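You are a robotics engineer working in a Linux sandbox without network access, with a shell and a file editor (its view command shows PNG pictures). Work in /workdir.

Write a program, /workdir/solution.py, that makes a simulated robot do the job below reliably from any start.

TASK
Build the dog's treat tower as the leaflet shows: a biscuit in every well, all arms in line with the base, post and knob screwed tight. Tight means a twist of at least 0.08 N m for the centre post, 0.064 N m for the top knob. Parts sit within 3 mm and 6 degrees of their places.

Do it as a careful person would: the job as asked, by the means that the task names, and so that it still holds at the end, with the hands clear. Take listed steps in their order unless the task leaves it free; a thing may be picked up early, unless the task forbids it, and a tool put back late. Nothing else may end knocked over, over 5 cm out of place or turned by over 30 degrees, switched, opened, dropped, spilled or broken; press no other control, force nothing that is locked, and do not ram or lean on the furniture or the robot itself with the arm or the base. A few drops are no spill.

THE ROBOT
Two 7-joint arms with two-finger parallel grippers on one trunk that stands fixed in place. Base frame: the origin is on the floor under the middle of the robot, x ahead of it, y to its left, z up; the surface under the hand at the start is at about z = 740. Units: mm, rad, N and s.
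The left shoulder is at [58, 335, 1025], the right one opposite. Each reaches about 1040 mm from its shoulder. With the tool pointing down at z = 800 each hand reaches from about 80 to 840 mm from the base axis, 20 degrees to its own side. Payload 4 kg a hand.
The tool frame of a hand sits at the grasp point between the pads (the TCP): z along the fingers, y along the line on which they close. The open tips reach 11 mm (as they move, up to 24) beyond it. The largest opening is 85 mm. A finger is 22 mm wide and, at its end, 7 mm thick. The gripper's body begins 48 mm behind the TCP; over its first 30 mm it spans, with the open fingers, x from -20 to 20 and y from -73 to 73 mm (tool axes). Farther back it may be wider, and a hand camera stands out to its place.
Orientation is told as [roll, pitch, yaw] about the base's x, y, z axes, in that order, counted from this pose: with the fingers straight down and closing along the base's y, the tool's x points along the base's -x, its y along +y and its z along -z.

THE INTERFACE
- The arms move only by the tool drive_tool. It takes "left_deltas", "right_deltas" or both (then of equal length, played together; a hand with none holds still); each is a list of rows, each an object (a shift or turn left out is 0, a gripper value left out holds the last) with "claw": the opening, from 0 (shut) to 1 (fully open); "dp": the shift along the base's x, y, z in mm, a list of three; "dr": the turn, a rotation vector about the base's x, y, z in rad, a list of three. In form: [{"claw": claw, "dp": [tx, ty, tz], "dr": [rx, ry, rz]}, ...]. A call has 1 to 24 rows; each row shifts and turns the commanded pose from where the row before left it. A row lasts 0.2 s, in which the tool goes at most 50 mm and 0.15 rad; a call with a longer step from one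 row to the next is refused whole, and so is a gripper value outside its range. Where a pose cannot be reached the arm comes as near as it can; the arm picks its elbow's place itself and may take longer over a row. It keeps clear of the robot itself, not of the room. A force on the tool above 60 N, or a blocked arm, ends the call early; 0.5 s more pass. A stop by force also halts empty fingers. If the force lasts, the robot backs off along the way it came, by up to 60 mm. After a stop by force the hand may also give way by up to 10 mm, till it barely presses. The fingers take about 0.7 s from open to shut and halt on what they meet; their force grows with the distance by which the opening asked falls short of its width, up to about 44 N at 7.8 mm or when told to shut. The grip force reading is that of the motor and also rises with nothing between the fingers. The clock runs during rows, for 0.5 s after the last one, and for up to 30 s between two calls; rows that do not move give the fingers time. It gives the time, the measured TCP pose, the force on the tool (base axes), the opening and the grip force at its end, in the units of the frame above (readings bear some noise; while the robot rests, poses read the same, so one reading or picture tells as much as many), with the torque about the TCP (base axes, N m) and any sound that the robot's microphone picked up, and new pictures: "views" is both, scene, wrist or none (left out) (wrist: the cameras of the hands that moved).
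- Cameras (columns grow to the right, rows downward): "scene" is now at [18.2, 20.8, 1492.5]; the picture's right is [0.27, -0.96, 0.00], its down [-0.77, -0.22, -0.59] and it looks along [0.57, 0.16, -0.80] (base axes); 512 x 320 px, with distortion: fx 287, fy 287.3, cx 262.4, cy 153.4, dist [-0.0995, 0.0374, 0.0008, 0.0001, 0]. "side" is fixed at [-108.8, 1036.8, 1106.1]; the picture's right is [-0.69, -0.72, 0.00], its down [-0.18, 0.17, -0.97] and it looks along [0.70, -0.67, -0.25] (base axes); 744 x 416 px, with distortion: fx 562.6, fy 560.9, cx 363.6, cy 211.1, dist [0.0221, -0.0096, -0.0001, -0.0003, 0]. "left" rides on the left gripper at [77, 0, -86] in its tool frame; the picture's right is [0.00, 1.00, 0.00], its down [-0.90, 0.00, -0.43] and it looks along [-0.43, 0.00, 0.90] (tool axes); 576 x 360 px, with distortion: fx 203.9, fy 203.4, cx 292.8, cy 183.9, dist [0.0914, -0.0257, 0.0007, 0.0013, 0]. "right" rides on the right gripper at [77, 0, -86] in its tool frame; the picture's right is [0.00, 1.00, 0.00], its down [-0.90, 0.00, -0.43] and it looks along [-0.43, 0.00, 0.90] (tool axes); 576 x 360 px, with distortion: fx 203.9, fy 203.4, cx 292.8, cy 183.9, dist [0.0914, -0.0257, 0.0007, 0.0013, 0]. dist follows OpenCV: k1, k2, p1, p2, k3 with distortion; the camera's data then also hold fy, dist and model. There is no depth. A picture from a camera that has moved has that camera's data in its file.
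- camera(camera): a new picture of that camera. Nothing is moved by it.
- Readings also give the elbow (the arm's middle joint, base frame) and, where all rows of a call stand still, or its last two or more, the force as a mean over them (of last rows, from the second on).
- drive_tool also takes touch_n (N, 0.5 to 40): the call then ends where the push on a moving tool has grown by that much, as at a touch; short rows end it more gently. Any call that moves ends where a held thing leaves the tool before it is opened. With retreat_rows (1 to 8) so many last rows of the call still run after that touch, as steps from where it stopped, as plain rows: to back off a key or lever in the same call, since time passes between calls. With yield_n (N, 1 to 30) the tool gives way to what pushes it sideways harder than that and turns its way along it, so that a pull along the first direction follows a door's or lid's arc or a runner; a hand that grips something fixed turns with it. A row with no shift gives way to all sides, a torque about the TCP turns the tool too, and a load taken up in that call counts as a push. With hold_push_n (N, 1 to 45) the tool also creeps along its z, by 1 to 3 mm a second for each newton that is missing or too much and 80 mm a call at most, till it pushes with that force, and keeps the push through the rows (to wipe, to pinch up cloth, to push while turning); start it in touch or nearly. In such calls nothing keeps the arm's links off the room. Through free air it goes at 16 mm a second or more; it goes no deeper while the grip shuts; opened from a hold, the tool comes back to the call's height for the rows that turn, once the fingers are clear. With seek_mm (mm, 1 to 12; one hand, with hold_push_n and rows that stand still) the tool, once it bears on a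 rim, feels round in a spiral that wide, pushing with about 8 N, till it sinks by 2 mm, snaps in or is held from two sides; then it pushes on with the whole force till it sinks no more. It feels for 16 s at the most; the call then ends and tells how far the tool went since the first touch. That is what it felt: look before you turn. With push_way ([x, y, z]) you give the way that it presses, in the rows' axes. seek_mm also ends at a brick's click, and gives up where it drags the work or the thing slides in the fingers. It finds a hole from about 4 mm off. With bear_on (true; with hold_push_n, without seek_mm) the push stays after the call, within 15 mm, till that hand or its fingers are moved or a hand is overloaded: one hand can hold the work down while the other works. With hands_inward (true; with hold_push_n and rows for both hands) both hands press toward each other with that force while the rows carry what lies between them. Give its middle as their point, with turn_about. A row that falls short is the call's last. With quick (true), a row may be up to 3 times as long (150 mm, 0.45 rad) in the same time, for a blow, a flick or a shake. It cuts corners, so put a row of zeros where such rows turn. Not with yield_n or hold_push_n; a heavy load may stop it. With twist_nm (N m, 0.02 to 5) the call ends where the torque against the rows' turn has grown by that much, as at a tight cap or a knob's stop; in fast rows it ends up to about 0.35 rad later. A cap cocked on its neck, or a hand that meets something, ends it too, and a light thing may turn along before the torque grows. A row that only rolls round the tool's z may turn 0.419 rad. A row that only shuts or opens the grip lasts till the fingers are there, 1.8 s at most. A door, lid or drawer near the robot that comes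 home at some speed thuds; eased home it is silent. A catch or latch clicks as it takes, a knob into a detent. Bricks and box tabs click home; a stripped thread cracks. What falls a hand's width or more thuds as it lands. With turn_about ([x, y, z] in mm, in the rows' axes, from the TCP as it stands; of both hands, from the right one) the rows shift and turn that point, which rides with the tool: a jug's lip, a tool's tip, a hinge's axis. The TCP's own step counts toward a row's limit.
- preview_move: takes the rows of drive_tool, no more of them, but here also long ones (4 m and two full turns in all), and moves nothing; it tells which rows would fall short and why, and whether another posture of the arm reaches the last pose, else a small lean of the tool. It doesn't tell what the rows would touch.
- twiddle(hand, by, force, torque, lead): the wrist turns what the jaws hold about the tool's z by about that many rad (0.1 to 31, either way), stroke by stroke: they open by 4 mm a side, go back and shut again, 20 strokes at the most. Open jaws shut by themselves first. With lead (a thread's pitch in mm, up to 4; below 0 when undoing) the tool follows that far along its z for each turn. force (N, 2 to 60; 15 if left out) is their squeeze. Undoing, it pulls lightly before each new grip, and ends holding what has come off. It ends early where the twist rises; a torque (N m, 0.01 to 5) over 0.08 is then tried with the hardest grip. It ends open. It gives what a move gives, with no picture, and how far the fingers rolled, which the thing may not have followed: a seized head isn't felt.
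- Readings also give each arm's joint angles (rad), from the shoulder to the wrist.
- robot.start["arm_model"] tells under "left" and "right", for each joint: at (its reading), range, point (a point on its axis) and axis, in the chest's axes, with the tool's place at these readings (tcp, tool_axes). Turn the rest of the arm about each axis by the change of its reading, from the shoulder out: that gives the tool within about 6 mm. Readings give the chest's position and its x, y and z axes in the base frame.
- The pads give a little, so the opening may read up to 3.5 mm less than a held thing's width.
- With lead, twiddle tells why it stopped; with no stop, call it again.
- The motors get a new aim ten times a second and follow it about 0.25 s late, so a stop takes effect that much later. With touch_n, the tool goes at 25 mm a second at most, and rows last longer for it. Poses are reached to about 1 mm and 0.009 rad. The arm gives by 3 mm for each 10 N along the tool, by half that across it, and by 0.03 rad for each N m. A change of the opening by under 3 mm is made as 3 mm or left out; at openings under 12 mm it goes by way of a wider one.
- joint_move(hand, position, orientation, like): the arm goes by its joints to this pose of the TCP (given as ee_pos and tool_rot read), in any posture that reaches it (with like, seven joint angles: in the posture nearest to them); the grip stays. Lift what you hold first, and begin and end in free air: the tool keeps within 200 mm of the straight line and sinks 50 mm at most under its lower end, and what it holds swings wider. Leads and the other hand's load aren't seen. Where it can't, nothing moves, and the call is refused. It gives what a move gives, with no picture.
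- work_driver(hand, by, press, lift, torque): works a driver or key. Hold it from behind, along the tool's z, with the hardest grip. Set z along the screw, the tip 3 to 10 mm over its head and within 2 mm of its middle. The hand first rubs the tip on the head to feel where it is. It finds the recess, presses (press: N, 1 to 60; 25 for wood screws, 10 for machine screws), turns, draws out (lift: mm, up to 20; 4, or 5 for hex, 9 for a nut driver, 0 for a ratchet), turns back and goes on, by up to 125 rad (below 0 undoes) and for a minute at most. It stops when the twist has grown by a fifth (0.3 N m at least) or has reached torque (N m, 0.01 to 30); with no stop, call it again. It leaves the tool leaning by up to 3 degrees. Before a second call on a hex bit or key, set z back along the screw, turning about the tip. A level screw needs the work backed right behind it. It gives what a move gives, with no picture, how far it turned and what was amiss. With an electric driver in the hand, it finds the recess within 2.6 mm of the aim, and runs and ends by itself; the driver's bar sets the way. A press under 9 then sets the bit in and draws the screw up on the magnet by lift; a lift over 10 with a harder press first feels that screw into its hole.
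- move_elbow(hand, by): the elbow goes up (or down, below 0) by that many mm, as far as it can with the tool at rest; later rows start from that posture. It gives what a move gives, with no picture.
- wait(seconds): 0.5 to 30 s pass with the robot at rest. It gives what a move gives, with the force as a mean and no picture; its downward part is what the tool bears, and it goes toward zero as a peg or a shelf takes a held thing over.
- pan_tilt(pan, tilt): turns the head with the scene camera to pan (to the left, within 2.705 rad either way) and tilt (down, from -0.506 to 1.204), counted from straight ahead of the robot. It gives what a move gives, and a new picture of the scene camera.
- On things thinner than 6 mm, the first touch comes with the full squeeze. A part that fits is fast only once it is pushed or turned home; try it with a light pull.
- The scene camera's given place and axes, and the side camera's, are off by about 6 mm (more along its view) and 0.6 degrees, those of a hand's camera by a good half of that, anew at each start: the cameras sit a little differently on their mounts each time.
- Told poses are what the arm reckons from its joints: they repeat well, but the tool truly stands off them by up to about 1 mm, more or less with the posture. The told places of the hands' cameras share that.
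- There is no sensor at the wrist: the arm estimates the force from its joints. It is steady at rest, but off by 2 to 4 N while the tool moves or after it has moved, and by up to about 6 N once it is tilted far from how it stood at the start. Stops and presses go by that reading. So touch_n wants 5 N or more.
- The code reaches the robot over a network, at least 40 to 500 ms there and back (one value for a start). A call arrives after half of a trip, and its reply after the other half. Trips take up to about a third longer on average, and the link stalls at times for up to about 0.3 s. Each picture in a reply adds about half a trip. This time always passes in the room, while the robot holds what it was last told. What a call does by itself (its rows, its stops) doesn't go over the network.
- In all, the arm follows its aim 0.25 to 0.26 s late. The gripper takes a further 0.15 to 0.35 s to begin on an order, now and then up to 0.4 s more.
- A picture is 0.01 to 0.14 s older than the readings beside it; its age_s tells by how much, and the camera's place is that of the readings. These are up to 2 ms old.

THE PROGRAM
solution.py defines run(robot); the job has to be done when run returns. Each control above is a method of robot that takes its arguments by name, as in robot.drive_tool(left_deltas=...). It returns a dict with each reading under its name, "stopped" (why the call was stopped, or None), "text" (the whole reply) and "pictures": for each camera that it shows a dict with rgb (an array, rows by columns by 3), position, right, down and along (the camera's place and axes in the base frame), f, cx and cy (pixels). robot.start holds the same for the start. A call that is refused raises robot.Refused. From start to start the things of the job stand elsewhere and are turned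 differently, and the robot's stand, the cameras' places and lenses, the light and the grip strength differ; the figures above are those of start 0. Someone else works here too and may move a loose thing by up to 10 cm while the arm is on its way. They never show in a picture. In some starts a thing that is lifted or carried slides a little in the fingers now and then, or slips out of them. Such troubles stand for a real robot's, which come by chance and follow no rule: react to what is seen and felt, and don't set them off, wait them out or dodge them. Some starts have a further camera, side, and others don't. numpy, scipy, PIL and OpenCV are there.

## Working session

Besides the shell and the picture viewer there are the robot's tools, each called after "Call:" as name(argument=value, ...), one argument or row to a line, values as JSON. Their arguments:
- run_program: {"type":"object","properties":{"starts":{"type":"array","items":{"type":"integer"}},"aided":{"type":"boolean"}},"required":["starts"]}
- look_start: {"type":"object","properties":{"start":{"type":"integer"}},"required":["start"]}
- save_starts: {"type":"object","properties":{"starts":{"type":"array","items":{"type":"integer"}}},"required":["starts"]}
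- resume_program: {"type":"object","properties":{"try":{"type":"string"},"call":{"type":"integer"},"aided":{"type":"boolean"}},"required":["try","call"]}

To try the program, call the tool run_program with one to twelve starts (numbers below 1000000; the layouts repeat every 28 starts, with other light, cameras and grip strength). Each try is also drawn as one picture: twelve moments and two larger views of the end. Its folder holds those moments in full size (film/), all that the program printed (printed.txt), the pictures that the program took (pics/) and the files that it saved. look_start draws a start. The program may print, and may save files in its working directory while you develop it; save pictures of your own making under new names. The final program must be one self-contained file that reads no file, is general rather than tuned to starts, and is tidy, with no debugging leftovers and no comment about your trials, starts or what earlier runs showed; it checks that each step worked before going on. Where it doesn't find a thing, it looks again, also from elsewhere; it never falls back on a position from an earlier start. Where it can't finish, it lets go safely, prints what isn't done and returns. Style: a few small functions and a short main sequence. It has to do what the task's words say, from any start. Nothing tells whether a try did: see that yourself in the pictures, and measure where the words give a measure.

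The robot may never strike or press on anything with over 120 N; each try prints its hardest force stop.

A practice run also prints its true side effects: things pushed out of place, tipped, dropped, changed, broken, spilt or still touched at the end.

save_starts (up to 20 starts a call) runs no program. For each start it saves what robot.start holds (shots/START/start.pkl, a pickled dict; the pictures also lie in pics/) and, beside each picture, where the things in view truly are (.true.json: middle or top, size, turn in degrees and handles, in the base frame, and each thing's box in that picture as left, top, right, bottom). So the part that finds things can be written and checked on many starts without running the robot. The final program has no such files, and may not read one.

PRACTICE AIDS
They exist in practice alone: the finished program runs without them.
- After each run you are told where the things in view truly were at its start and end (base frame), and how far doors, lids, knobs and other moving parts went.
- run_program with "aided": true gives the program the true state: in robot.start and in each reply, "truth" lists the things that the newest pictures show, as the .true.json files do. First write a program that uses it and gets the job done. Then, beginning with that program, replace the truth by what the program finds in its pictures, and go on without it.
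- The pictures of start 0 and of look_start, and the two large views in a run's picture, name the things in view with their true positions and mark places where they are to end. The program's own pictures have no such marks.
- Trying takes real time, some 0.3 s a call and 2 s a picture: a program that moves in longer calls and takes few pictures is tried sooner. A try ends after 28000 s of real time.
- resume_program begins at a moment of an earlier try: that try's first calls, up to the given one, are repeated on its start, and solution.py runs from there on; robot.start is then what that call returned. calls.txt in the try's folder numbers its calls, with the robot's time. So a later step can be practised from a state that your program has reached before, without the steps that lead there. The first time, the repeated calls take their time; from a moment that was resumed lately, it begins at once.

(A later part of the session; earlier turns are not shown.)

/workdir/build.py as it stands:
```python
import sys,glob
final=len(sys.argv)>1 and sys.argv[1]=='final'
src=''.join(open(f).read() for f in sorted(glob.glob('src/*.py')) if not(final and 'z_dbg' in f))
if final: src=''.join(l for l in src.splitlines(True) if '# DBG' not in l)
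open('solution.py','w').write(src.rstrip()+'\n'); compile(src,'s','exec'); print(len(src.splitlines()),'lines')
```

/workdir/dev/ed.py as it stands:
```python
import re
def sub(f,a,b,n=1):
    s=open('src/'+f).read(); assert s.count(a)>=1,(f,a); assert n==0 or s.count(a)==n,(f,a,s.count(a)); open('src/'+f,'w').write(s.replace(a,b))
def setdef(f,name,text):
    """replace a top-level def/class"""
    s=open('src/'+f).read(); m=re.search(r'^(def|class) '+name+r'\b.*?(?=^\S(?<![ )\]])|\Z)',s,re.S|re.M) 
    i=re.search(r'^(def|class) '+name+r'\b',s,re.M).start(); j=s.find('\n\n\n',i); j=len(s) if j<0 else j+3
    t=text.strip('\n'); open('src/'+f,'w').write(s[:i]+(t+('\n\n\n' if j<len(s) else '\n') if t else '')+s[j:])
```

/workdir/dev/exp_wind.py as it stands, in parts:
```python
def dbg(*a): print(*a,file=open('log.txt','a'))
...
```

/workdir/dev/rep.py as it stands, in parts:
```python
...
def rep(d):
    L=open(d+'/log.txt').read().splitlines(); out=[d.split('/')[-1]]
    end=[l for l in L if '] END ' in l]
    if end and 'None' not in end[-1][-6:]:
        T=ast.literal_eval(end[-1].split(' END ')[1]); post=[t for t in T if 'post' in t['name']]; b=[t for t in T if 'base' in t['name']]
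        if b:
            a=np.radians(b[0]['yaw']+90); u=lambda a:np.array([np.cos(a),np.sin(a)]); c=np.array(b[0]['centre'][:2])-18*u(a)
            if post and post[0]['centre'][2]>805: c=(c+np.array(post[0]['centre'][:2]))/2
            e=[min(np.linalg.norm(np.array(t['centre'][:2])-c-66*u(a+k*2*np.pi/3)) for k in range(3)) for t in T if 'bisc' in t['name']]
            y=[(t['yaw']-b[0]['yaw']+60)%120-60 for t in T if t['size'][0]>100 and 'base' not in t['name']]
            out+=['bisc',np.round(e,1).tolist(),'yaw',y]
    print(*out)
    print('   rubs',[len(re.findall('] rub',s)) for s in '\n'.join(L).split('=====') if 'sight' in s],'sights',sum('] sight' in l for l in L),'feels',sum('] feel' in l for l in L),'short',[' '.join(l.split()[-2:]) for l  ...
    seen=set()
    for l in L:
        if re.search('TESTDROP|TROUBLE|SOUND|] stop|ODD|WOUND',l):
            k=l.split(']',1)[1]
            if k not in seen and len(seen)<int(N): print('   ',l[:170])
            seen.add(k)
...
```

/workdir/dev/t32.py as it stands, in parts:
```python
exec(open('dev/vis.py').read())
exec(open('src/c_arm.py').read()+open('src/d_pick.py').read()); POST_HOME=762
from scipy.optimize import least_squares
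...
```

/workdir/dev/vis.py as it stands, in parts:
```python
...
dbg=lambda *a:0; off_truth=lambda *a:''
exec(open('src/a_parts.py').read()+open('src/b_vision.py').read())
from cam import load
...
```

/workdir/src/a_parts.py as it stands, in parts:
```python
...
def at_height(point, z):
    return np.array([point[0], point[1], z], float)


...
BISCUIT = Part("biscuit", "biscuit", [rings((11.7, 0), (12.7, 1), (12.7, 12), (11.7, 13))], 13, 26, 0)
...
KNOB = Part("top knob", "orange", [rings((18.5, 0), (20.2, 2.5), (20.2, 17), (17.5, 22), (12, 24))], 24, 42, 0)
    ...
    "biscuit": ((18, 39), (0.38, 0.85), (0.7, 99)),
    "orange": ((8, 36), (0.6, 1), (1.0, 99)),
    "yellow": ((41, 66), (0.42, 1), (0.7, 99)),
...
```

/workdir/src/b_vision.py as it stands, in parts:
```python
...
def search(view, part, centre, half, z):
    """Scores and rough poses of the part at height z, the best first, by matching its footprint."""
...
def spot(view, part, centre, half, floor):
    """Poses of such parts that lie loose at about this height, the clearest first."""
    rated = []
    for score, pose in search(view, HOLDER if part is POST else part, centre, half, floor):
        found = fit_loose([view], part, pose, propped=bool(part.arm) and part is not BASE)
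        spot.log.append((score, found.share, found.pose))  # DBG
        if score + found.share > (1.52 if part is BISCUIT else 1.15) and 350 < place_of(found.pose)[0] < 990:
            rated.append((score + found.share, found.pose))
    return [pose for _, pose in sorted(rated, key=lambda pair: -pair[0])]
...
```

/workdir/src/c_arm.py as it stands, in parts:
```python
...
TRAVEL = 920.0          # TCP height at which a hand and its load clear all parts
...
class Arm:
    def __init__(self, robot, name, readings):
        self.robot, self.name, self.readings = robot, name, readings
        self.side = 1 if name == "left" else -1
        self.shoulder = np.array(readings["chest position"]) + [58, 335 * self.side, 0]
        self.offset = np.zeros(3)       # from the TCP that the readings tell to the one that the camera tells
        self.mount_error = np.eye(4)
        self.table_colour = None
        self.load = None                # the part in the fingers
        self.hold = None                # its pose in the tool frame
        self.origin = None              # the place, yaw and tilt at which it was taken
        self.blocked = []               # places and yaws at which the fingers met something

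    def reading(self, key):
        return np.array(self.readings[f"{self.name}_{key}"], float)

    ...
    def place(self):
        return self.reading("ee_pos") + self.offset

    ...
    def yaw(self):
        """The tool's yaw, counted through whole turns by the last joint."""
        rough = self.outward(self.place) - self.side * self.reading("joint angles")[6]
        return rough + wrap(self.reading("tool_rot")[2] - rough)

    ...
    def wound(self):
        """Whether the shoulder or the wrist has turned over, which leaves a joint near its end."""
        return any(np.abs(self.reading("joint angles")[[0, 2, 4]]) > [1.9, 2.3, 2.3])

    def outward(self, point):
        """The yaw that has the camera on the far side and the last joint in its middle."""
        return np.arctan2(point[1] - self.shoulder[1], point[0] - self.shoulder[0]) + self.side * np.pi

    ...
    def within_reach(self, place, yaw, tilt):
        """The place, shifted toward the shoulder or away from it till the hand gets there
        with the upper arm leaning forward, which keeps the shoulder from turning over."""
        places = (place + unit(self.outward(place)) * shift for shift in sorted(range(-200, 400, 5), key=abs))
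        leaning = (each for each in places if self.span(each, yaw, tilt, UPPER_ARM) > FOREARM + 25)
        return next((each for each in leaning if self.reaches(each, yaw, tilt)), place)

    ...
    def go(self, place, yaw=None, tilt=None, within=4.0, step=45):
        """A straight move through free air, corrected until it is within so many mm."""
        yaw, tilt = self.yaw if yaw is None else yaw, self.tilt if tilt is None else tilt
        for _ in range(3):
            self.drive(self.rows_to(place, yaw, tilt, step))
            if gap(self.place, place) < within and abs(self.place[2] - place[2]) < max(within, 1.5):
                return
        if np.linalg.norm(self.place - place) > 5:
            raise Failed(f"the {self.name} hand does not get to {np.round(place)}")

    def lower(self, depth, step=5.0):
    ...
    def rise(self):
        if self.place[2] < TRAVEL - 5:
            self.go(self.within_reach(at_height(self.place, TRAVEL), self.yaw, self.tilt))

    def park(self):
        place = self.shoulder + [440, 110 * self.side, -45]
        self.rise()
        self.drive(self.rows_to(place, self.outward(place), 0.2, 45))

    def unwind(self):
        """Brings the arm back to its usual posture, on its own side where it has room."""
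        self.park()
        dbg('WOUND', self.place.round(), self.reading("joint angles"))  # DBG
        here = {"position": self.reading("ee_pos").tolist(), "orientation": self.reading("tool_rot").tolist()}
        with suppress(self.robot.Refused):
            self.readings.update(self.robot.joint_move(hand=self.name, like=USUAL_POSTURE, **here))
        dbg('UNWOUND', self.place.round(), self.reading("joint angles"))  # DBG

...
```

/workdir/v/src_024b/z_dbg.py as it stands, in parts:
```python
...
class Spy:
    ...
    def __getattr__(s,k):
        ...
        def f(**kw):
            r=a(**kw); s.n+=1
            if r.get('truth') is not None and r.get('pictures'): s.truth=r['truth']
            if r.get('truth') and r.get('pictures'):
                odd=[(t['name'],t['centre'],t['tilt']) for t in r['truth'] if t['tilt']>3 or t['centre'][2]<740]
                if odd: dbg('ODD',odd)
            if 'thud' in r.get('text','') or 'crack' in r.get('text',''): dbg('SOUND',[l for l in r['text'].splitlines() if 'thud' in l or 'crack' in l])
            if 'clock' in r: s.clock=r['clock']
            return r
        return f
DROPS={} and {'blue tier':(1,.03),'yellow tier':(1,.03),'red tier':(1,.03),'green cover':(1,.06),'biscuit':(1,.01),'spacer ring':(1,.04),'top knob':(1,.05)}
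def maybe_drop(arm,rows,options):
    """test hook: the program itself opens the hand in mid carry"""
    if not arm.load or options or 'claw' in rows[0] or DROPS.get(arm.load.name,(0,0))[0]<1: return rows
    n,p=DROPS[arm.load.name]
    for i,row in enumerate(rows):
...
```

```bash
cd /workdir && python3 - <<'E'
import glob,re,collections
D=collections.defaultdict(list)
for d in sorted(glob.glob('runs/033_*')+glob.glob('runs/030_*')):
    for l in open(d+'/log.txt'):
        m=re.match(r'\[\d+ \d+\] (hover|seen|load) ([a-z ]+) ([\d.]+) ',l)
        if m: D[m[1],m[2]].append((float(m[3]),d[5:8]+d[-4:]))
        m=re.match(r'\[\d+ \d+\] (tower) (\d+) ',l)
        if m: D[m[1],''].append((float(m[2]),d[5:8]+d[-4:]))
for k in sorted(D):
    v=sorted(x for x in D[k] if x[0]>0.02); print(k,len(v),' '.join(f'{a}:{b}' for a,b in v[:7]),'med',v[len(v)//2][0])
E
```

```text
('hover', 'base') 17 0.96:030t114 0.96:030t122 0.96:033t126 0.96:033t127 0.97:030t113 0.97:030t115 0.97:030t116 med 0.97
('hover', 'biscuit') 194 0.71:030t116 0.72:033t127 0.76:030t112 0.76:033t128 0.77:033t131 0.77:033t131 0.78:033t126 med 0.93
('hover', 'blue tier') 22 0.96:030t119 0.96:030t120 0.96:030t122 0.96:033t124 0.96:033t125 0.96:033t127 0.96:033t129 med 0.97
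('hover', 'centre post') 24 0.65:033t124 0.77:030t116 0.78:030t101 0.78:030t112 0.78:030t114 0.78:033t129 0.79:033t127 med 0.83
('hover', 'green cover') 20 0.96:030t115 0.96:033t123 0.97:030t112 0.97:030t114 0.97:030t118 0.97:030t119 0.97:030t120 med 0.97
('hover', 'red tier') 21 0.03:033t123 0.96:030t114 0.96:030t116 0.96:030t118 0.96:030t119 0.96:033t113 0.96:033t121 med 0.97
('hover', 'spacer ring') 20 0.8:033t131 1.0:030t112 1.0:030t114 1.0:030t115 1.0:030t116 1.0:030t117 1.0:030t118 med 1.0
('hover', 'top knob') 20 0.55:033t130 0.73:033t121 0.74:030t115 0.82:030t122 0.82:033t129 0.84:033t125 0.87:030t119 med 0.9
('hover', 'yellow tier') 25 0.96:030t117 0.96:030t119 0.96:030t122 0.96:033t121 0.96:033t127 0.96:033t128 0.96:033t130 med 0.97
('load', 'biscuit') 378 0.56:030t118 0.65:033t121 0.65:033t125 0.67:033t113 0.68:030t114 0.68:030t122 0.71:033t127 med 1.0
('load', 'blue tier') 44 0.93:030t117 0.93:030t122 0.93:033t123 0.93:033t125 0.94:030t114 0.94:030t115 0.94:030t116 med 0.95
('load', 'centre post') 58 0.14:030t121 0.18:030t121 0.26:030t121 0.35:033t125 0.35:033t125 0.38:030t121 0.53:030t121 med 0.71
('load', 'green cover') 40 0.89:030t119 0.89:033t131 0.9:033t127 0.92:030t119 0.92:033t127 0.93:030t112 0.93:030t114 med 0.94
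('load', 'red tier') 40 0.93:030t122 0.94:030t114 0.94:030t116 0.94:030t118 0.94:030t118 0.94:030t119 0.94:033t123 med 0.95
('load', 'spacer ring') 40 0.72:033t126 0.86:030t112 0.88:033t127 0.9:033t123 0.91:030t120 0.91:033t125 0.91:033t125 med 1.0
('load', 'top knob') 40 0.45:030t114 0.46:033t130 0.5:030t114 0.53:030t118 0.54:030t115 0.55:033t130 0.56:033t113 med 0.69
('load', 'yellow tier') 43 0.94:030t120 0.94:030t120 0.94:030t122 0.94:033t101 0.94:033t121 0.94:033t126 0.95:030t112 med 0.96
('seen', 'biscuit') 189 0.88:030t122 0.92:030t119 0.96:030t119 0.96:030t119 0.96:030t120 0.96:030t122 0.96:033t125 med 1.0
('seen', 'blue tier') 22 0.97:030t112 0.97:030t114 0.97:030t117 0.97:033t121 0.97:033t130 0.98:030t101 0.98:030t115 med 0.98
('seen', 'centre post') 26 0.26:030t113 0.29:030t113 0.48:030t113 0.56:030t113 0.93:033t127 0.97:033t125 0.97:033t128 med 1.0
('seen', 'green cover') 20 0.82:030t112 0.83:033t121 0.87:033t101 0.91:033t127 0.91:033t131 0.92:030t116 0.92:033t113 med 0.93
('seen', 'red tier') 20 0.82:033t127 0.83:033t125 0.84:030t119 0.85:033t128 0.86:030t116 0.87:030t114 0.87:030t118 med 0.89
('seen', 'spacer ring') 20 0.78:030t112 0.83:033t121 0.86:030t116 0.86:030t118 0.89:030t122 0.89:033t101 0.89:033t126 med 0.92
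('seen', 'top knob') 21 0.62:033t130 0.82:033t121 0.83:033t130 0.89:033t123 0.91:030t116 0.91:030t118 0.91:033t125 med 0.93
('seen', 'yellow tier') 21 0.87:033t113 0.89:030t122 0.89:033t121 0.9:030t114 0.91:030t120 0.91:033t131 0.93:030t112 med 0.96
('tower', '') 1023 62.0:033t113 66.0:030t114 66.0:030t120 68.0:030t122 71.0:030t114 71.0:033t126 71.0:033t131 med 270.0
```

```bash
cd /workdir && python3 - <<'E'
exec(open('dev/ed.py').read())
sub('a_parts.py','"orange": ((8, 36), (0.6, 1), (1.0, 99)),','"orange": ((8, 45), (0.55, 1), (1.0, 99)),')
sub('b_vision.py','''    rated = []
    for score, pose in search(''','''    rated, least = [], {BISCUIT.name: 1.52, KNOB.name: 1.38}.get(part.name, 1.15)
    for score, pose in search(''')
sub('b_vision.py','if score + found.share > (1.52 if part is BISCUIT else 1.15) and','if score + found.share > least and')
sub('c_arm.py','''        self.blocked = []               # places and yaws at which the fingers met something
''','''        self.blocked = []               # places and yaws at which the fingers met something
        self.stuck = False              # whether a move has fallen short in the present posture
''')
sub('c_arm.py','''        """The tool's yaw, counted through whole turns by the last joint."""
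        rough = self.outward(self.place) - self.side * self.reading("joint angles")[6]
''','''        """The tool's yaw, counted through whole turns by the wrist's joints."""
        rough = self.outward(self.place) - self.side * self.reading("joint angles")[[4, 6]].sum()
''')
sub('c_arm.py','''        return any(np.abs(self.reading("joint angles")[[0, 2, 4]]) > [1.9, 2.3, 2.3])
''','''        joints = self.reading("joint angles")
        return self.stuck or any(np.abs(joints[[0, 2, 4]]) > [1.9, 2.3, 2.3 if joints[5] > 0 else 0.8])
''')
sub('c_arm.py','''        if np.linalg.norm(self.place - place) > 5:
''','''        if np.linalg.norm(self.place - place) > 5:
            self.stuck = True
''')
sub('c_arm.py','''        self.park()
        dbg('WOUND', self.place.round(), self.reading("joint angles"))  # DBG
''','''        self.park()
        self.stuck = False
        dbg('WOUND', self.place.round(), self.reading("joint angles"))  # DBG
''')
sub('z_dbg.py','''            if 'clock' in r: s.clock=r['clock']
''','''            if 'clock' in r: s.clock=r['clock']
            for h in ('left','right'):
                j=r.get(h+'_joint angles')
                if j is not None:
                    st=(j[5]<0 and abs(j[4])>1.2, j[1]<0, abs(j[6])>3.03)
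                    if st!=s.__dict__.get(h,(False,)*3): dbg('POSTURE',h,[int(x) for x in st],j,r[h+'_ee_pos'],r[h+'_tool_rot'])
                    s.__dict__[h]=st
''')
E
sed -i 's/ODD|WOUND/ODD|WOUND|POSTURE/' dev/rep.py; python3 build.py; sed -n 1,12p dev/exp_wind.py | cut -c1-200
```

```text
1169 lines
def dbg(*a): print(*a,file=open('log.txt','a'))
def maybe_drop(a,r,o): return r
def run(robot):
    rd=dict(robot.start); arms=[Arm(robot,n,rd) for n in ('left','right')]
    rng=np.random.default_rng(int(abs(sum(rd['left_ee_pos']))*10+abs(sum(rd['right_ee_pos']))*1000))
    Arm.look=lambda s:None
    arms[1].park(); fails=0
    for rep in range(8):
      for arm in arms:
        for k in range(12):
            p=np.array([rng.uniform(390,620) if rng.random()<.7 else rng.uniform(500,850),arm.side*rng.uniform(100,520),740.])
            try:
```

```bash
cd /workdir && python3 - <<'E'
exec(open('dev/ed.py').read())
sub('c_arm.py','if np.linalg.norm(self.place - place) > 5:','if np.linalg.norm(self.place - place) > max(within, 5):')
sub('c_arm.py','self.go(self.within_reach(at_height(self.place, TRAVEL), self.yaw, self.tilt))','self.go(self.within_reach(at_height(self.place, TRAVEL), self.yaw, self.tilt), within=20)')
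E
python3 build.py
```

```text
1169 lines
```

Call:
run_program(
  starts=[124,130,132,133,134,135,136,137,138,139,140,141],
  aided=true,
)

```text
start 124: the program ran to its end; ended at 948 s after 630 calls; force stops 0; side effects: none; picture: runs/035_start124/film.png
truly, at the start (base frame, mm): puzzle base middle [542.0, 0.0, 755.0], turned 142.0 degrees; blue tier middle [770.0, 421.0, 750.0], turned -159.0 degrees; round biscuit middle [475.0, -233.0, 750.0], turned -80.0 degrees; round biscuit middle [485.0, -288.0, 750.0], turned -63.0 degrees; round biscuit middle [495.0, -343.0, 750.0], turned -46.0 degrees; yellow tier middle [500.0, 336.0, 750.0], turned -7.0 degrees; round biscuit middle [514.0, -226.0, 750.0], turned -40.0 degrees; round biscuit middle [524.0, -281.0, 750.0], turned -23.0 degrees; round biscuit middle [534.0, -336.0, 750.0], turned -6.0 degrees; red tier middle [775.0, 200.0, 750.0], turned -83.0 degrees; round biscuit middle [554.0, -218.0, 750.0], turned 0.0 degrees; round biscuit middle [564.0, -273.0, 750.0], turned 17.0 degrees; round biscuit middle [574.0, -329.0, 750.0], turned 34.0 degrees; green cover middle [749.0, -253.0, 746.0], turned 104.0 degrees; spacer ring middle [896.0, -293.0, 745.0], turned 69.0 degrees; centre post middle [668.0, -455.0, 795.0], turned -90.0 degrees
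truly, at the end (base frame, mm): puzzle base middle [538.0, 1.0, 755.0], turned 131.0 degrees; blue tier middle [540.0, 2.0, 780.0], turned 132.0 degrees; round biscuit middle [616.0, -7.0, 782.0], turned -120.0 degrees; round biscuit middle [616.0, -7.0, 802.0], turned -73.0 degrees; round biscuit middle [616.0, -7.0, 822.0], turned -52.0 degrees; yellow tier middle [568.0, 8.0, 800.0], turned -108.0 degrees; round biscuit middle [504.0, -31.0, 782.0], turned -14.0 degrees; round biscuit middle [504.0, -30.0, 802.0], turned 10.0 degrees; round biscuit middle [504.0, -32.0, 822.0], turned 27.0 degrees; red tier middle [568.0, 8.0, 820.0], turned -107.0 degrees; round biscuit middle [539.0, 79.0, 782.0], turned 77.0 degrees; round biscuit middle [537.0, 79.0, 802.0], turned 91.0 degrees; round biscuit middle [538.0, 79.0, 822.0], turned 92.0 degrees; green cover middle [539.0, 2.0, 836.0], turned 132.0 degrees; spacer ring middle [552.0, 13.0, 847.0], turned 99.0 degrees; centre post middle [552.0, 13.0, 813.0], turned -54.0 degrees
putting on the red tier: the red tier has left the fingers
putting on the red tier: the red tier has left the fingers
putting on the biscuit: the biscuit is not where it was
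The tower is built.

start 130: the program ran to its end; ended at 901 s after 635 calls; force stops 0; side effects: none; picture: runs/035_start130/film.png
truly, at the start (base frame, mm): puzzle base middle [668.0, 22.0, 755.0], turned -94.0 degrees; blue tier middle [680.0, 497.0, 750.0], turned -27.0 degrees; round biscuit middle [544.0, -159.0, 750.0], turned -94.0 degrees; round biscuit middle [540.0, -215.0, 750.0], turned -77.0 degrees; round biscuit middle [536.0, -271.0, 750.0], turned -60.0 degrees; yellow tier middle [542.0, 264.0, 750.0], turned 159.0 degrees; round biscuit middle [584.0, -162.0, 750.0], turned -54.0 degrees; round biscuit middle [579.0, -218.0, 750.0], turned -37.0 degrees; round biscuit middle [575.0, -274.0, 750.0], turned -20.0 degrees; red tier middle [782.0, 269.0, 750.0], turned -23.0 degrees; round biscuit middle [623.0, -165.0, 750.0], turned -14.0 degrees; round biscuit middle [619.0, -221.0, 750.0], turned 3.0 degrees; round biscuit middle [615.0, -277.0, 750.0], turned 20.0 degrees; green cover middle [806.0, -193.0, 746.0], turned -99.0 degrees; spacer ring middle [680.0, -419.0, 745.0], turned -145.0 degrees; centre post middle [810.0, -358.0, 795.0], turned -99.0 degrees
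truly, at the end (base frame, mm): puzzle base middle [611.0, 22.0, 755.0], turned -96.0 degrees; blue tier middle [610.0, 22.0, 780.0], turned -96.0 degrees; round biscuit middle [566.0, 85.0, 782.0], turned -1.0 degrees; round biscuit middle [567.0, 86.0, 802.0], turned 22.0 degrees; round biscuit middle [565.0, 87.0, 822.0], turned 80.0 degrees; yellow tier middle [584.0, 11.0, 800.0], turned 144.0 degrees; round biscuit middle [660.0, 16.0, 782.0], turned -57.0 degrees; round biscuit middle [660.0, 16.0, 802.0], turned -19.0 degrees; round biscuit middle [555.0, -27.0, 822.0], turned 41.0 degrees; red tier middle [610.0, 23.0, 820.0], turned -96.0 degrees; round biscuit middle [555.0, -29.0, 782.0], turned 36.0 degrees; round biscuit middle [555.0, -27.0, 802.0], turned 34.0 degrees; round biscuit middle [661.0, 15.0, 822.0], turned -2.0 degrees; green cover middle [609.0, 22.0, 836.0], turned -96.0 degrees; spacer ring middle [593.0, 24.0, 847.0], turned -106.0 degrees; centre post middle [593.0, 24.0, 813.0], turned -66.0 degrees
putting on the blue tier: the blue tier is not where it was
putting on the biscuit: the fingers met something above the biscuit
The tower is built.

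start 132: the program ran to its end; ended at 1010 s after 602 calls; force stops 0; side effects: none; picture: runs/035_start132/film.png
truly, at the start (base frame, mm): puzzle base middle [695.0, 22.0, 755.0], turned -88.0 degrees; blue tier middle [740.0, 520.0, 750.0], turned 131.0 degrees; round biscuit middle [551.0, -151.0, 750.0], turned -98.0 degrees; round biscuit middle [544.0, -206.0, 750.0], turned -81.0 degrees; round biscuit middle [536.0, -262.0, 750.0], turned -64.0 degrees; yellow tier middle [575.0, 251.0, 750.0], turned -94.0 degrees; round biscuit middle [591.0, -156.0, 750.0], turned -58.0 degrees; round biscuit middle [583.0, -211.0, 750.0], turned -41.0 degrees; round biscuit middle [576.0, -267.0, 750.0], turned -24.0 degrees; red tier middle [800.0, 282.0, 750.0], turned -23.0 degrees; round biscuit middle [630.0, -161.0, 750.0], turned -18.0 degrees; round biscuit middle [623.0, -217.0, 750.0], turned -1.0 degrees; round biscuit middle [616.0, -272.0, 750.0], turned 16.0 degrees; green cover middle [762.0, -194.0, 746.0], turned -89.0 degrees; spacer ring middle [572.0, -463.0, 745.0], turned -174.0 degrees; centre post middle [737.0, -374.0, 795.0], turned -126.0 degrees
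truly, at the end (base frame, mm): puzzle base middle [619.0, 13.0, 755.0], turned -106.0 degrees; blue tier middle [598.0, 34.0, 780.0], turned 14.0 degrees; round biscuit middle [556.0, -26.0, 782.0], turned -76.0 degrees; round biscuit middle [667.0, -2.0, 802.0], turned -118.0 degrees; round biscuit middle [555.0, -27.0, 822.0], turned -13.0 degrees; yellow tier middle [618.0, 13.0, 800.0], turned -106.0 degrees; round biscuit middle [586.0, 84.0, 782.0], turned 24.0 degrees; round biscuit middle [667.0, -1.0, 782.0], turned -29.0 degrees; round biscuit middle [586.0, 83.0, 822.0], turned 85.0 degrees; red tier middle [618.0, 13.0, 820.0], turned -106.0 degrees; round biscuit middle [587.0, 83.0, 802.0], turned 58.0 degrees; round biscuit middle [555.0, -28.0, 802.0], turned 42.0 degrees; round biscuit middle [666.0, -2.0, 822.0], turned 4.0 degrees; green cover middle [618.0, 14.0, 836.0], turned -107.0 degrees; spacer ring middle [601.0, 18.0, 847.0], turned -161.0 degrees; centre post middle [602.0, 18.0, 813.0], turned -99.0 degrees
putting on the biscuit: the biscuit is not where it was
The tower is built.

start 133: the program ran to its end; ended at 910 s after 577 calls; force stops 0; side effects: none; picture: runs/035_start133/film.png
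truly, at the start (base frame, mm): puzzle base middle [597.0, 19.0, 755.0], turned -91.0 degrees; blue tier middle [694.0, 496.0, 750.0], turned -24.0 degrees; round biscuit middle [435.0, -170.0, 750.0], turned -73.0 degrees; round biscuit middle [451.0, -223.0, 750.0], turned -56.0 degrees; round biscuit middle [467.0, -277.0, 750.0], turned -39.0 degrees; yellow tier middle [469.0, 274.0, 750.0], turned -92.0 degrees; round biscuit middle [474.0, -158.0, 750.0], turned -33.0 degrees; round biscuit middle [490.0, -212.0, 750.0], turned -16.0 degrees; round biscuit middle [506.0, -266.0, 750.0], turned 1.0 degrees; red tier middle [705.0, 261.0, 750.0], turned -28.0 degrees; round biscuit middle [512.0, -147.0, 750.0], turned 7.0 degrees; round biscuit middle [528.0, -201.0, 750.0], turned 24.0 degrees; round biscuit middle [544.0, -254.0, 750.0], turned 41.0 degrees; green cover middle [724.0, -190.0, 746.0], turned -2.0 degrees; spacer ring middle [450.0, -494.0, 745.0], turned -82.0 degrees; centre post middle [606.0, -415.0, 795.0], turned -90.0 degrees
truly, at the end (base frame, mm): puzzle base middle [597.0, 18.0, 755.0], turned -96.0 degrees; blue tier middle [596.0, 18.0, 780.0], turned -96.0 degrees; round biscuit middle [646.0, 14.0, 802.0], turned -112.0 degrees; round biscuit middle [543.0, -34.0, 802.0], turned -18.0 degrees; round biscuit middle [543.0, -34.0, 822.0], turned 7.0 degrees; yellow tier middle [596.0, 18.0, 800.0], turned -95.0 degrees; round biscuit middle [551.0, 81.0, 782.0], turned 46.0 degrees; round biscuit middle [552.0, 81.0, 802.0], turned 81.0 degrees; round biscuit middle [550.0, 81.0, 822.0], turned 105.0 degrees; red tier middle [596.0, 19.0, 820.0], turned -94.0 degrees; round biscuit middle [646.0, 14.0, 782.0], turned -18.0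 degrees; round biscuit middle [542.0, -33.0, 782.0], turned 65.0 degrees; round biscuit middle [646.0, 15.0, 822.0], turned 15.0 degrees; green cover middle [572.0, 35.0, 836.0], turned 26.0 degrees; spacer ring middle [579.0, 19.0, 847.0], turned -6.0 degrees; centre post middle [579.0, 20.0, 813.0], turned -53.0 degrees
The tower is built.

start 134: the program ran to its end; ended at 813 s after 584 calls; force stops 0; side effects: none; picture: runs/035_start134/film.png
truly, at the start (base frame, mm): puzzle base middle [682.0, 121.0, 755.0], turned -95.0 degrees; blue tier middle [812.0, 615.0, 750.0], turned -96.0 degrees; round biscuit middle [491.0, -76.0, 750.0], turned -91.0 degrees; round biscuit middle [489.0, -132.0, 750.0], turned -74.0 degrees; round biscuit middle [488.0, -188.0, 750.0], turned -57.0 degrees; yellow tier middle [466.0, 400.0, 750.0], turned 172.0 degrees; round biscuit middle [531.0, -77.0, 750.0], turned -51.0 degrees; round biscuit middle [529.0, -133.0, 750.0], turned -34.0 degrees; round biscuit middle [528.0, -189.0, 750.0], turned -17.0 degrees; red tier middle [723.0, 369.0, 750.0], turned -27.0 degrees; round biscuit middle [571.0, -78.0, 750.0], turned -11.0 degrees; round biscuit middle [569.0, -134.0, 750.0], turned 6.0 degrees; round biscuit middle [568.0, -190.0, 750.0], turned 23.0 degrees; green cover middle [731.0, -138.0, 746.0], turned -91.0 degrees; spacer ring middle [544.0, -319.0, 745.0], turned -21.0 degrees; centre post middle [673.0, -287.0, 795.0], turned -60.0 degrees
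truly, at the end (base frame, mm): puzzle base middle [544.0, 98.0, 755.0], turned -106.0 degrees; blue tier middle [514.0, 92.0, 780.0], turned 135.0 degrees; round biscuit middle [482.0, 59.0, 781.0], turned -78.0 degrees; round biscuit middle [482.0, 60.0, 802.0], turned -57.0 degrees; round biscuit middle [483.0, 59.0, 822.0], turned -35.0 degrees; yellow tier middle [522.0, 119.0, 800.0], turned 15.0 degrees; round biscuit middle [508.0, 168.0, 781.0], turned 50.0 degrees; round biscuit middle [509.0, 169.0, 802.0], turned 59.0 degrees; round biscuit middle [508.0, 170.0, 822.0], turned 71.0 degrees; red tier middle [542.0, 99.0, 820.0], turned -105.0 degrees; round biscuit middle [592.0, 87.0, 781.0], turned -48.0 degrees; round biscuit middle [592.0, 87.0, 801.0], turned -25.0 degrees; round biscuit middle [592.0, 86.0, 822.0], turned -2.0 degrees; green cover middle [542.0, 99.0, 836.0], turned -105.0 degrees; spacer ring middle [526.0, 103.0, 847.0], turned 18.0 degrees; centre post middle [526.0, 103.0, 813.0], turned -32.0 degrees
The tower is built.

start 135: the program ran to its end; ended at 867 s after 583 calls; force stops 0; side effects: none; picture: runs/035_start135/film.png
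truly, at the start (base frame, mm): puzzle base middle [660.0, -34.0, 755.0], turned -94.0 degrees; blue tier middle [725.0, 424.0, 750.0], turned 27.0 degrees; round biscuit middle [500.0, -227.0, 750.0], turned -102.0 degrees; round biscuit middle [488.0, -282.0, 750.0], turned -85.0 degrees; round biscuit middle [477.0, -337.0, 750.0], turned -68.0 degrees; yellow tier middle [532.0, 179.0, 750.0], turned -91.0 degrees; round biscuit middle [539.0, -235.0, 750.0], turned -62.0 degrees; round biscuit middle [528.0, -290.0, 750.0], turned -45.0 degrees; round biscuit middle [516.0, -345.0, 750.0], turned -28.0 degrees; red tier middle [801.0, 190.0, 750.0], turned -8.0 degrees; round biscuit middle [578.0, -243.0, 750.0], turned -22.0 degrees; round biscuit middle [567.0, -298.0, 750.0], turned -5.0 degrees; round biscuit middle [556.0, -353.0, 750.0], turned 12.0 degrees; green cover middle [743.0, -254.0, 746.0], turned -10.0 degrees; spacer ring middle [829.0, -411.0, 745.0], turned -101.0 degrees; centre post middle [670.0, -449.0, 795.0], turned -82.0 degrees
truly, at the end (base frame, mm): puzzle base middle [618.0, -6.0, 755.0], turned -127.0 degrees; blue tier middle [605.0, 22.0, 780.0], turned -7.0 degrees; round biscuit middle [657.0, -36.0, 782.0], turned 177.0 degrees; round biscuit middle [542.0, -19.0, 802.0], turned -55.0 degrees; round biscuit middle [656.0, -34.0, 822.0], turned -103.0 degrees; yellow tier middle [605.0, 22.0, 800.0], turned -7.0 degrees; round biscuit middle [611.0, 73.0, 782.0], turned 54.0 degrees; round biscuit middle [611.0, 72.0, 802.0], turned 32.0 degrees; round biscuit middle [610.0, 72.0, 822.0], turned 73.0 degrees; red tier middle [605.0, 22.0, 820.0], turned -7.0 degrees; round biscuit middle [544.0, -20.0, 782.0], turned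 -15.0 degrees; round biscuit middle [657.0, -34.0, 802.0], turned -48.0 degrees; round biscuit middle [542.0, -21.0, 822.0], turned 35.0 degrees; green cover middle [605.0, 22.0, 836.0], turned -6.0 degrees; spacer ring middle [603.0, 5.0, 847.0], turned -67.0 degrees; centre post middle [603.0, 5.0, 813.0], turned -46.0 degrees
putting on the biscuit: the biscuit is not where it was
The tower is built.

start 136: the program ran to its end; ended at 941 s after 568 calls; force stops 0; side effects: none; picture: runs/035_start136/film.png
truly, at the start (base frame, mm): puzzle base middle [510.0, 9.0, 755.0], turned 79.0 degrees; blue tier middle [535.0, 475.0, 750.0], turned 11.0 degrees; round biscuit middle [508.0, -204.0, 750.0], turned -89.0 degrees; round biscuit middle [509.0, -260.0, 750.0], turned -72.0 degrees; round biscuit middle [510.0, -316.0, 750.0], turned -55.0 degrees; yellow tier middle [540.0, 273.0, 750.0], turned -87.0 degrees; round biscuit middle [548.0, -203.0, 750.0], turned -49.0 degrees; round biscuit middle [549.0, -259.0, 750.0], turned -32.0 degrees; round biscuit middle [550.0, -315.0, 750.0], turned -15.0 degrees; red tier middle [745.0, 268.0, 750.0], turned 105.0 degrees; round biscuit middle [588.0, -202.0, 750.0], turned -9.0 degrees; round biscuit middle [589.0, -258.0, 750.0], turned 8.0 degrees; round biscuit middle [590.0, -314.0, 750.0], turned 25.0 degrees; green cover middle [732.0, -163.0, 746.0], turned -84.0 degrees; spacer ring middle [879.0, -343.0, 745.0], turned -142.0 degrees; centre post middle [677.0, -380.0, 795.0], turned -87.0 degrees
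truly, at the end (base frame, mm): puzzle base middle [512.0, 13.0, 755.0], turned 74.0 degrees; blue tier middle [541.0, 19.0, 780.0], turned -46.0 degrees; round biscuit middle [543.0, -54.0, 782.0], turned 3.0 degrees; round biscuit middle [466.0, 25.0, 802.0], turned -115.0 degrees; round biscuit middle [467.0, 25.0, 822.0], turned -85.0 degrees; yellow tier middle [541.0, 19.0, 800.0], turned -46.0 degrees; round biscuit middle [577.0, 55.0, 782.0], turned -18.0 degrees; round biscuit middle [577.0, 54.0, 802.0], turned 5.0 degrees; round biscuit middle [578.0, 54.0, 822.0], turned 13.0 degrees; red tier middle [514.0, 12.0, 820.0], turned 74.0 degrees; round biscuit middle [467.0, 26.0, 782.0], turned -27.0 degrees; round biscuit middle [545.0, -56.0, 802.0], turned 104.0 degrees; round biscuit middle [545.0, -55.0, 822.0], turned 115.0 degrees; green cover middle [533.0, -8.0, 836.0], turned -166.0 degrees; spacer ring middle [529.0, 8.0, 847.0], turned -107.0 degrees; centre post middle [529.0, 8.0, 813.0], turned -52.0 degrees
The tower is built.

start 137: the program ran to its end; ended at 891 s after 663 calls; force stops 0; side effects: none; picture: runs/035_start137/film.png
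truly, at the start (base frame, mm): puzzle base middle [606.0, 26.0, 755.0], turned -90.0 degrees; blue tier middle [572.0, 488.0, 750.0], turned 75.0 degrees; round biscuit middle [442.0, -197.0, 750.0], turned -101.0 degrees; round biscuit middle [432.0, -252.0, 750.0], turned -84.0 degrees; round biscuit middle [422.0, -307.0, 750.0], turned -67.0 degrees; yellow tier middle [475.0, 284.0, 750.0], turned -89.0 degrees; round biscuit middle [482.0, -205.0, 750.0], turned -61.0 degrees; round biscuit middle [471.0, -260.0, 750.0], turned -44.0 degrees; round biscuit middle [461.0, -315.0, 750.0], turned -27.0 degrees; red tier middle [686.0, 253.0, 750.0], turned -34.0 degrees; round biscuit middle [521.0, -212.0, 750.0], turned -21.0 degrees; round biscuit middle [511.0, -267.0, 750.0], turned -4.0 degrees; round biscuit middle [500.0, -322.0, 750.0], turned 13.0 degrees; green cover middle [690.0, -198.0, 746.0], turned -158.0 degrees; spacer ring middle [433.0, -449.0, 745.0], turned -127.0 degrees; centre post middle [689.0, -366.0, 795.0], turned -82.0 degrees
truly, at the end (base frame, mm): puzzle base middle [630.0, -4.0, 755.0], turned -95.0 degrees; blue tier middle [605.0, 12.0, 780.0], turned 26.0 degrees; round biscuit middle [576.0, -58.0, 782.0], turned -68.0 degrees; round biscuit middle [575.0, -56.0, 802.0], turned -26.0 degrees; round biscuit middle [576.0, -56.0, 822.0], turned -16.0 degrees; yellow tier middle [628.0, -4.0, 800.0], turned -93.0 degrees; round biscuit middle [582.0, 58.0, 782.0], turned 61.0 degrees; round biscuit middle [582.0, 57.0, 802.0], turned 82.0 degrees; round biscuit middle [581.0, 58.0, 822.0], turned 83.0 degrees; red tier middle [628.0, -4.0, 820.0], turned -93.0 degrees; round biscuit middle [679.0, -6.0, 782.0], turned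 -29.0 degrees; round biscuit middle [679.0, -8.0, 802.0], turned -14.0 degrees; round biscuit middle [679.0, -5.0, 822.0], turned 8.0 degrees; green cover middle [603.0, -17.0, 836.0], turned 147.0 degrees; spacer ring middle [611.0, -3.0, 847.0], turned -129.0 degrees; centre post middle [612.0, -3.0, 813.0], turned -55.0 degrees
setting up the base: the pictures of the base do not agree
putting on the green cover: the green cover has left the fingers
putting on the green cover: the green cover does not go over the post
The tower is built.

start 138: the program ran to its end; ended at 861 s after 583 calls; force stops 0; side effects: none; picture: runs/035_start138/film.png
truly, at the start (base frame, mm): puzzle base middle [720.0, 13.0, 755.0], turned -173.0 degrees; blue tier middle [548.0, 476.0, 750.0], turned -153.0 degrees; round biscuit middle [473.0, -172.0, 750.0], turned -97.0 degrees; round biscuit middle [466.0, -228.0, 750.0], turned -80.0 degrees; round biscuit middle [459.0, -283.0, 750.0], turned -63.0 degrees; yellow tier middle [482.0, 183.0, 750.0], turned 35.0 degrees; round biscuit middle [513.0, -177.0, 750.0], turned -57.0 degrees; round biscuit middle [506.0, -233.0, 750.0], turned -40.0 degrees; round biscuit middle [499.0, -288.0, 750.0], turned -23.0 degrees; red tier middle [720.0, 246.0, 750.0], turned -171.0 degrees; round biscuit middle [552.0, -182.0, 750.0], turned -17.0 degrees; round biscuit middle [545.0, -238.0, 750.0], turned 0.0 degrees; round biscuit middle [538.0, -293.0, 750.0], turned 17.0 degrees; green cover middle [704.0, -214.0, 746.0], turned -95.0 degrees; spacer ring middle [499.0, -480.0, 745.0], turned 86.0 degrees; centre post middle [822.0, -364.0, 795.0], turned -85.0 degrees
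truly, at the end (base frame, mm): puzzle base middle [610.0, -8.0, 755.0], turned -149.0 degrees; blue tier middle [609.0, -7.0, 780.0], turned -149.0 degrees; round biscuit middle [534.0, 6.0, 822.0], turned -127.0 degrees; round biscuit middle [632.0, 66.0, 802.0], turned -13.0 degrees; round biscuit middle [632.0, 66.0, 822.0], turned -10.0 degrees; yellow tier middle [608.0, 22.0, 800.0], turned -29.0 degrees; round biscuit middle [534.0, 6.0, 782.0], turned -63.0 degrees; round biscuit middle [635.0, -50.0, 782.0], turned -116.0 degrees; round biscuit middle [634.0, -50.0, 802.0], turned -92.0 degrees; red tier middle [609.0, -7.0, 820.0], turned -149.0 degrees; round biscuit middle [632.0, 66.0, 782.0], turned 51.0 degrees; round biscuit middle [534.0, 7.0, 802.0], turned 12.0 degrees; round biscuit middle [635.0, -50.0, 822.0], turned -48.0 degrees; green cover middle [609.0, -6.0, 836.0], turned -149.0 degrees; spacer ring middle [600.0, 8.0, 847.0], turned 134.0 degrees; centre post middle [600.0, 8.0, 813.0], turned -54.0 degrees
The tower is built.

start 139: the program ran to its end; ended at 854 s after 618 calls; force stops 0; side effects: none; picture: runs/035_start139/film.png
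truly, at the start (base frame, mm): puzzle base middle [639.0, 114.0, 755.0], turned -173.0 degrees; blue tier middle [602.0, 631.0, 750.0], turned 83.0 degrees; round biscuit middle [531.0, -55.0, 750.0], turned -83.0 degrees; round biscuit middle [539.0, -110.0, 750.0], turned -66.0 degrees; round biscuit middle [546.0, -166.0, 750.0], turned -49.0 degrees; yellow tier middle [558.0, 380.0, 750.0], turned 174.0 degrees; round biscuit middle [571.0, -50.0, 750.0], turned -43.0 degrees; round biscuit middle [578.0, -105.0, 750.0], turned -26.0 degrees; round biscuit middle [585.0, -161.0, 750.0], turned -9.0 degrees; red tier middle [793.0, 373.0, 750.0], turned -25.0 degrees; round biscuit middle [611.0, -44.0, 750.0], turned -3.0 degrees; round biscuit middle [618.0, -100.0, 750.0], turned 14.0 degrees; round biscuit middle [625.0, -156.0, 750.0], turned 31.0 degrees; green cover middle [797.0, -122.0, 746.0], turned -78.0 degrees; spacer ring middle [823.0, -269.0, 745.0], turned -7.0 degrees; centre post middle [682.0, -282.0, 795.0], turned -94.0 degrees
truly, at the end (base frame, mm): puzzle base middle [554.0, 96.0, 755.0], turned 155.0 degrees; blue tier middle [552.0, 126.0, 780.0], turned 35.0 degrees; round biscuit middle [534.0, 54.0, 782.0], turned -57.0 degrees; round biscuit middle [535.0, 53.0, 802.0], turned -36.0 degrees; round biscuit middle [536.0, 54.0, 822.0], turned -24.0 degrees; yellow tier middle [554.0, 98.0, 800.0], turned 156.0 degrees; round biscuit middle [628.0, 120.0, 782.0], turned -45.0 degrees; round biscuit middle [627.0, 120.0, 802.0], turned -45.0 degrees; round biscuit middle [628.0, 120.0, 822.0], turned -22.0 degrees; red tier middle [578.0, 115.0, 820.0], turned -83.0 degrees; round biscuit middle [522.0, 167.0, 782.0], turned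 83.0 degrees; round biscuit middle [521.0, 168.0, 802.0], turned 131.0 degrees; round biscuit middle [521.0, 167.0, 822.0], turned 131.0 degrees; green cover middle [578.0, 115.0, 836.0], turned -84.0 degrees; spacer ring middle [562.0, 112.0, 847.0], turned 28.0 degrees; centre post middle [562.0, 113.0, 813.0], turned -64.0 degrees
putting on the blue tier: the blue tier has left the fingers
putting on the biscuit: the biscuit is not where it was
The tower is built.

start 140: the program ran to its end; ended at 803 s after 587 calls; force stops 0; side effects: none; picture: runs/035_start140/film.png
truly, at the start (base frame, mm): puzzle base middle [486.0, 168.0, 755.0], turned 175.0 degrees; blue tier middle [617.0, 642.0, 750.0], turned 49.0 degrees; round biscuit middle [441.0, -7.0, 750.0], turned -98.0 degrees; round biscuit middle [433.0, -62.0, 750.0], turned -81.0 degrees; round biscuit middle [425.0, -118.0, 750.0], turned -64.0 degrees; yellow tier middle [466.0, 422.0, 750.0], turned -90.0 degrees; round biscuit middle [481.0, -13.0, 750.0], turned -58.0 degrees; round biscuit middle [473.0, -68.0, 750.0], turned -41.0 degrees; round biscuit middle [464.0, -123.0, 750.0], turned -24.0 degrees; red tier middle [716.0, 376.0, 750.0], turned -26.0 degrees; round biscuit middle [520.0, -18.0, 750.0], turned -18.0 degrees; round biscuit middle [512.0, -74.0, 750.0], turned -1.0 degrees; round biscuit middle [504.0, -129.0, 750.0], turned 16.0 degrees; green cover middle [697.0, 33.0, 746.0], turned -88.0 degrees; spacer ring middle [533.0, -236.0, 745.0], turned -46.0 degrees; centre post middle [672.0, -221.0, 795.0], turned -112.0 degrees
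truly, at the end (base frame, mm): puzzle base middle [482.0, 168.0, 755.0], turned 169.0 degrees; blue tier middle [502.0, 191.0, 780.0], turned -71.0 degrees; round biscuit middle [549.0, 208.0, 782.0], turned -75.0 degrees; round biscuit middle [550.0, 207.0, 802.0], turned -59.0 degrees; round biscuit middle [435.0, 229.0, 822.0], turned 56.0 degrees; yellow tier middle [483.0, 169.0, 800.0], turned 169.0 degrees; round biscuit middle [435.0, 230.0, 782.0], turned 65.0 degrees; round biscuit middle [436.0, 229.0, 802.0], turned 85.0 degrees; round biscuit middle [549.0, 207.0, 822.0], turned -21.0 degrees; red tier middle [502.0, 191.0, 820.0], turned -71.0 degrees; round biscuit middle [475.0, 122.0, 782.0], turned 23.0 degrees; round biscuit middle [476.0, 122.0, 802.0], turned 45.0 degrees; round biscuit middle [473.0, 121.0, 822.0], turned 59.0 degrees; green cover middle [502.0, 191.0, 836.0], turned -71.0 degrees; spacer ring middle [486.0, 185.0, 847.0], turned -9.0 degrees; centre post middle [486.0, 186.0, 813.0], turned -79.0 degrees
putting on the biscuit: the fingers met something above the biscuit
The tower is built.

start 141: the program ran to its end; ended at 953 s after 609 calls; force stops 0; side effects: none; picture: runs/035_start141/film.png
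truly, at the start (base frame, mm): puzzle base middle [716.0, -42.0, 755.0], turned -87.0 degrees; blue tier middle [730.0, 468.0, 750.0], turned -146.0 degrees; round biscuit middle [574.0, -215.0, 750.0], turned -99.0 degrees; round biscuit middle [565.0, -271.0, 750.0], turned -82.0 degrees; round biscuit middle [556.0, -326.0, 750.0], turned -65.0 degrees; yellow tier middle [564.0, 210.0, 750.0], turned 94.0 degrees; round biscuit middle [613.0, -222.0, 750.0], turned -59.0 degrees; round biscuit middle [604.0, -277.0, 750.0], turned -42.0 degrees; round biscuit middle [595.0, -332.0, 750.0], turned -25.0 degrees; red tier middle [761.0, 219.0, 750.0], turned 173.0 degrees; round biscuit middle [653.0, -228.0, 750.0], turned -19.0 degrees; round biscuit middle [644.0, -283.0, 750.0], turned -2.0 degrees; round biscuit middle [635.0, -339.0, 750.0], turned 15.0 degrees; green cover middle [792.0, -261.0, 746.0], turned -95.0 degrees; spacer ring middle [695.0, -464.0, 745.0], turned -146.0 degrees; centre post middle [782.0, -421.0, 795.0], turned -98.0 degrees
truly, at the end (base frame, mm): puzzle base middle [626.0, -5.0, 755.0], turned -84.0 degrees; blue tier middle [602.0, -22.0, 780.0], turned 157.0 degrees; round biscuit middle [675.0, 2.0, 782.0], turned -94.0 degrees; round biscuit middle [675.0, 1.0, 802.0], turned -72.0 degrees; round biscuit middle [674.0, 1.0, 822.0], turned -58.0 degrees; yellow tier middle [598.0, 6.0, 800.0], turned 37.0 degrees; round biscuit middle [569.0, 45.0, 782.0], turned -125.0 degrees; round biscuit middle [569.0, 45.0, 802.0], turned -86.0 degrees; round biscuit middle [570.0, 45.0, 822.0], turned -64.0 degrees; red tier middle [602.0, -23.0, 820.0], turned 157.0 degrees; round biscuit middle [583.0, -67.0, 782.0], turned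 50.0 degrees; round biscuit middle [583.0, -68.0, 802.0], turned 56.0 degrees; round biscuit middle [583.0, -67.0, 822.0], turned 78.0 degrees; green cover middle [625.0, -6.0, 836.0], turned -83.0 degrees; spacer ring middle [608.0, -8.0, 847.0], turned -130.0 degrees; centre post middle [608.0, -7.0, 813.0], turned -66.0 degrees
setting up the base: the pictures of the base do not agree
The tower is built.
```

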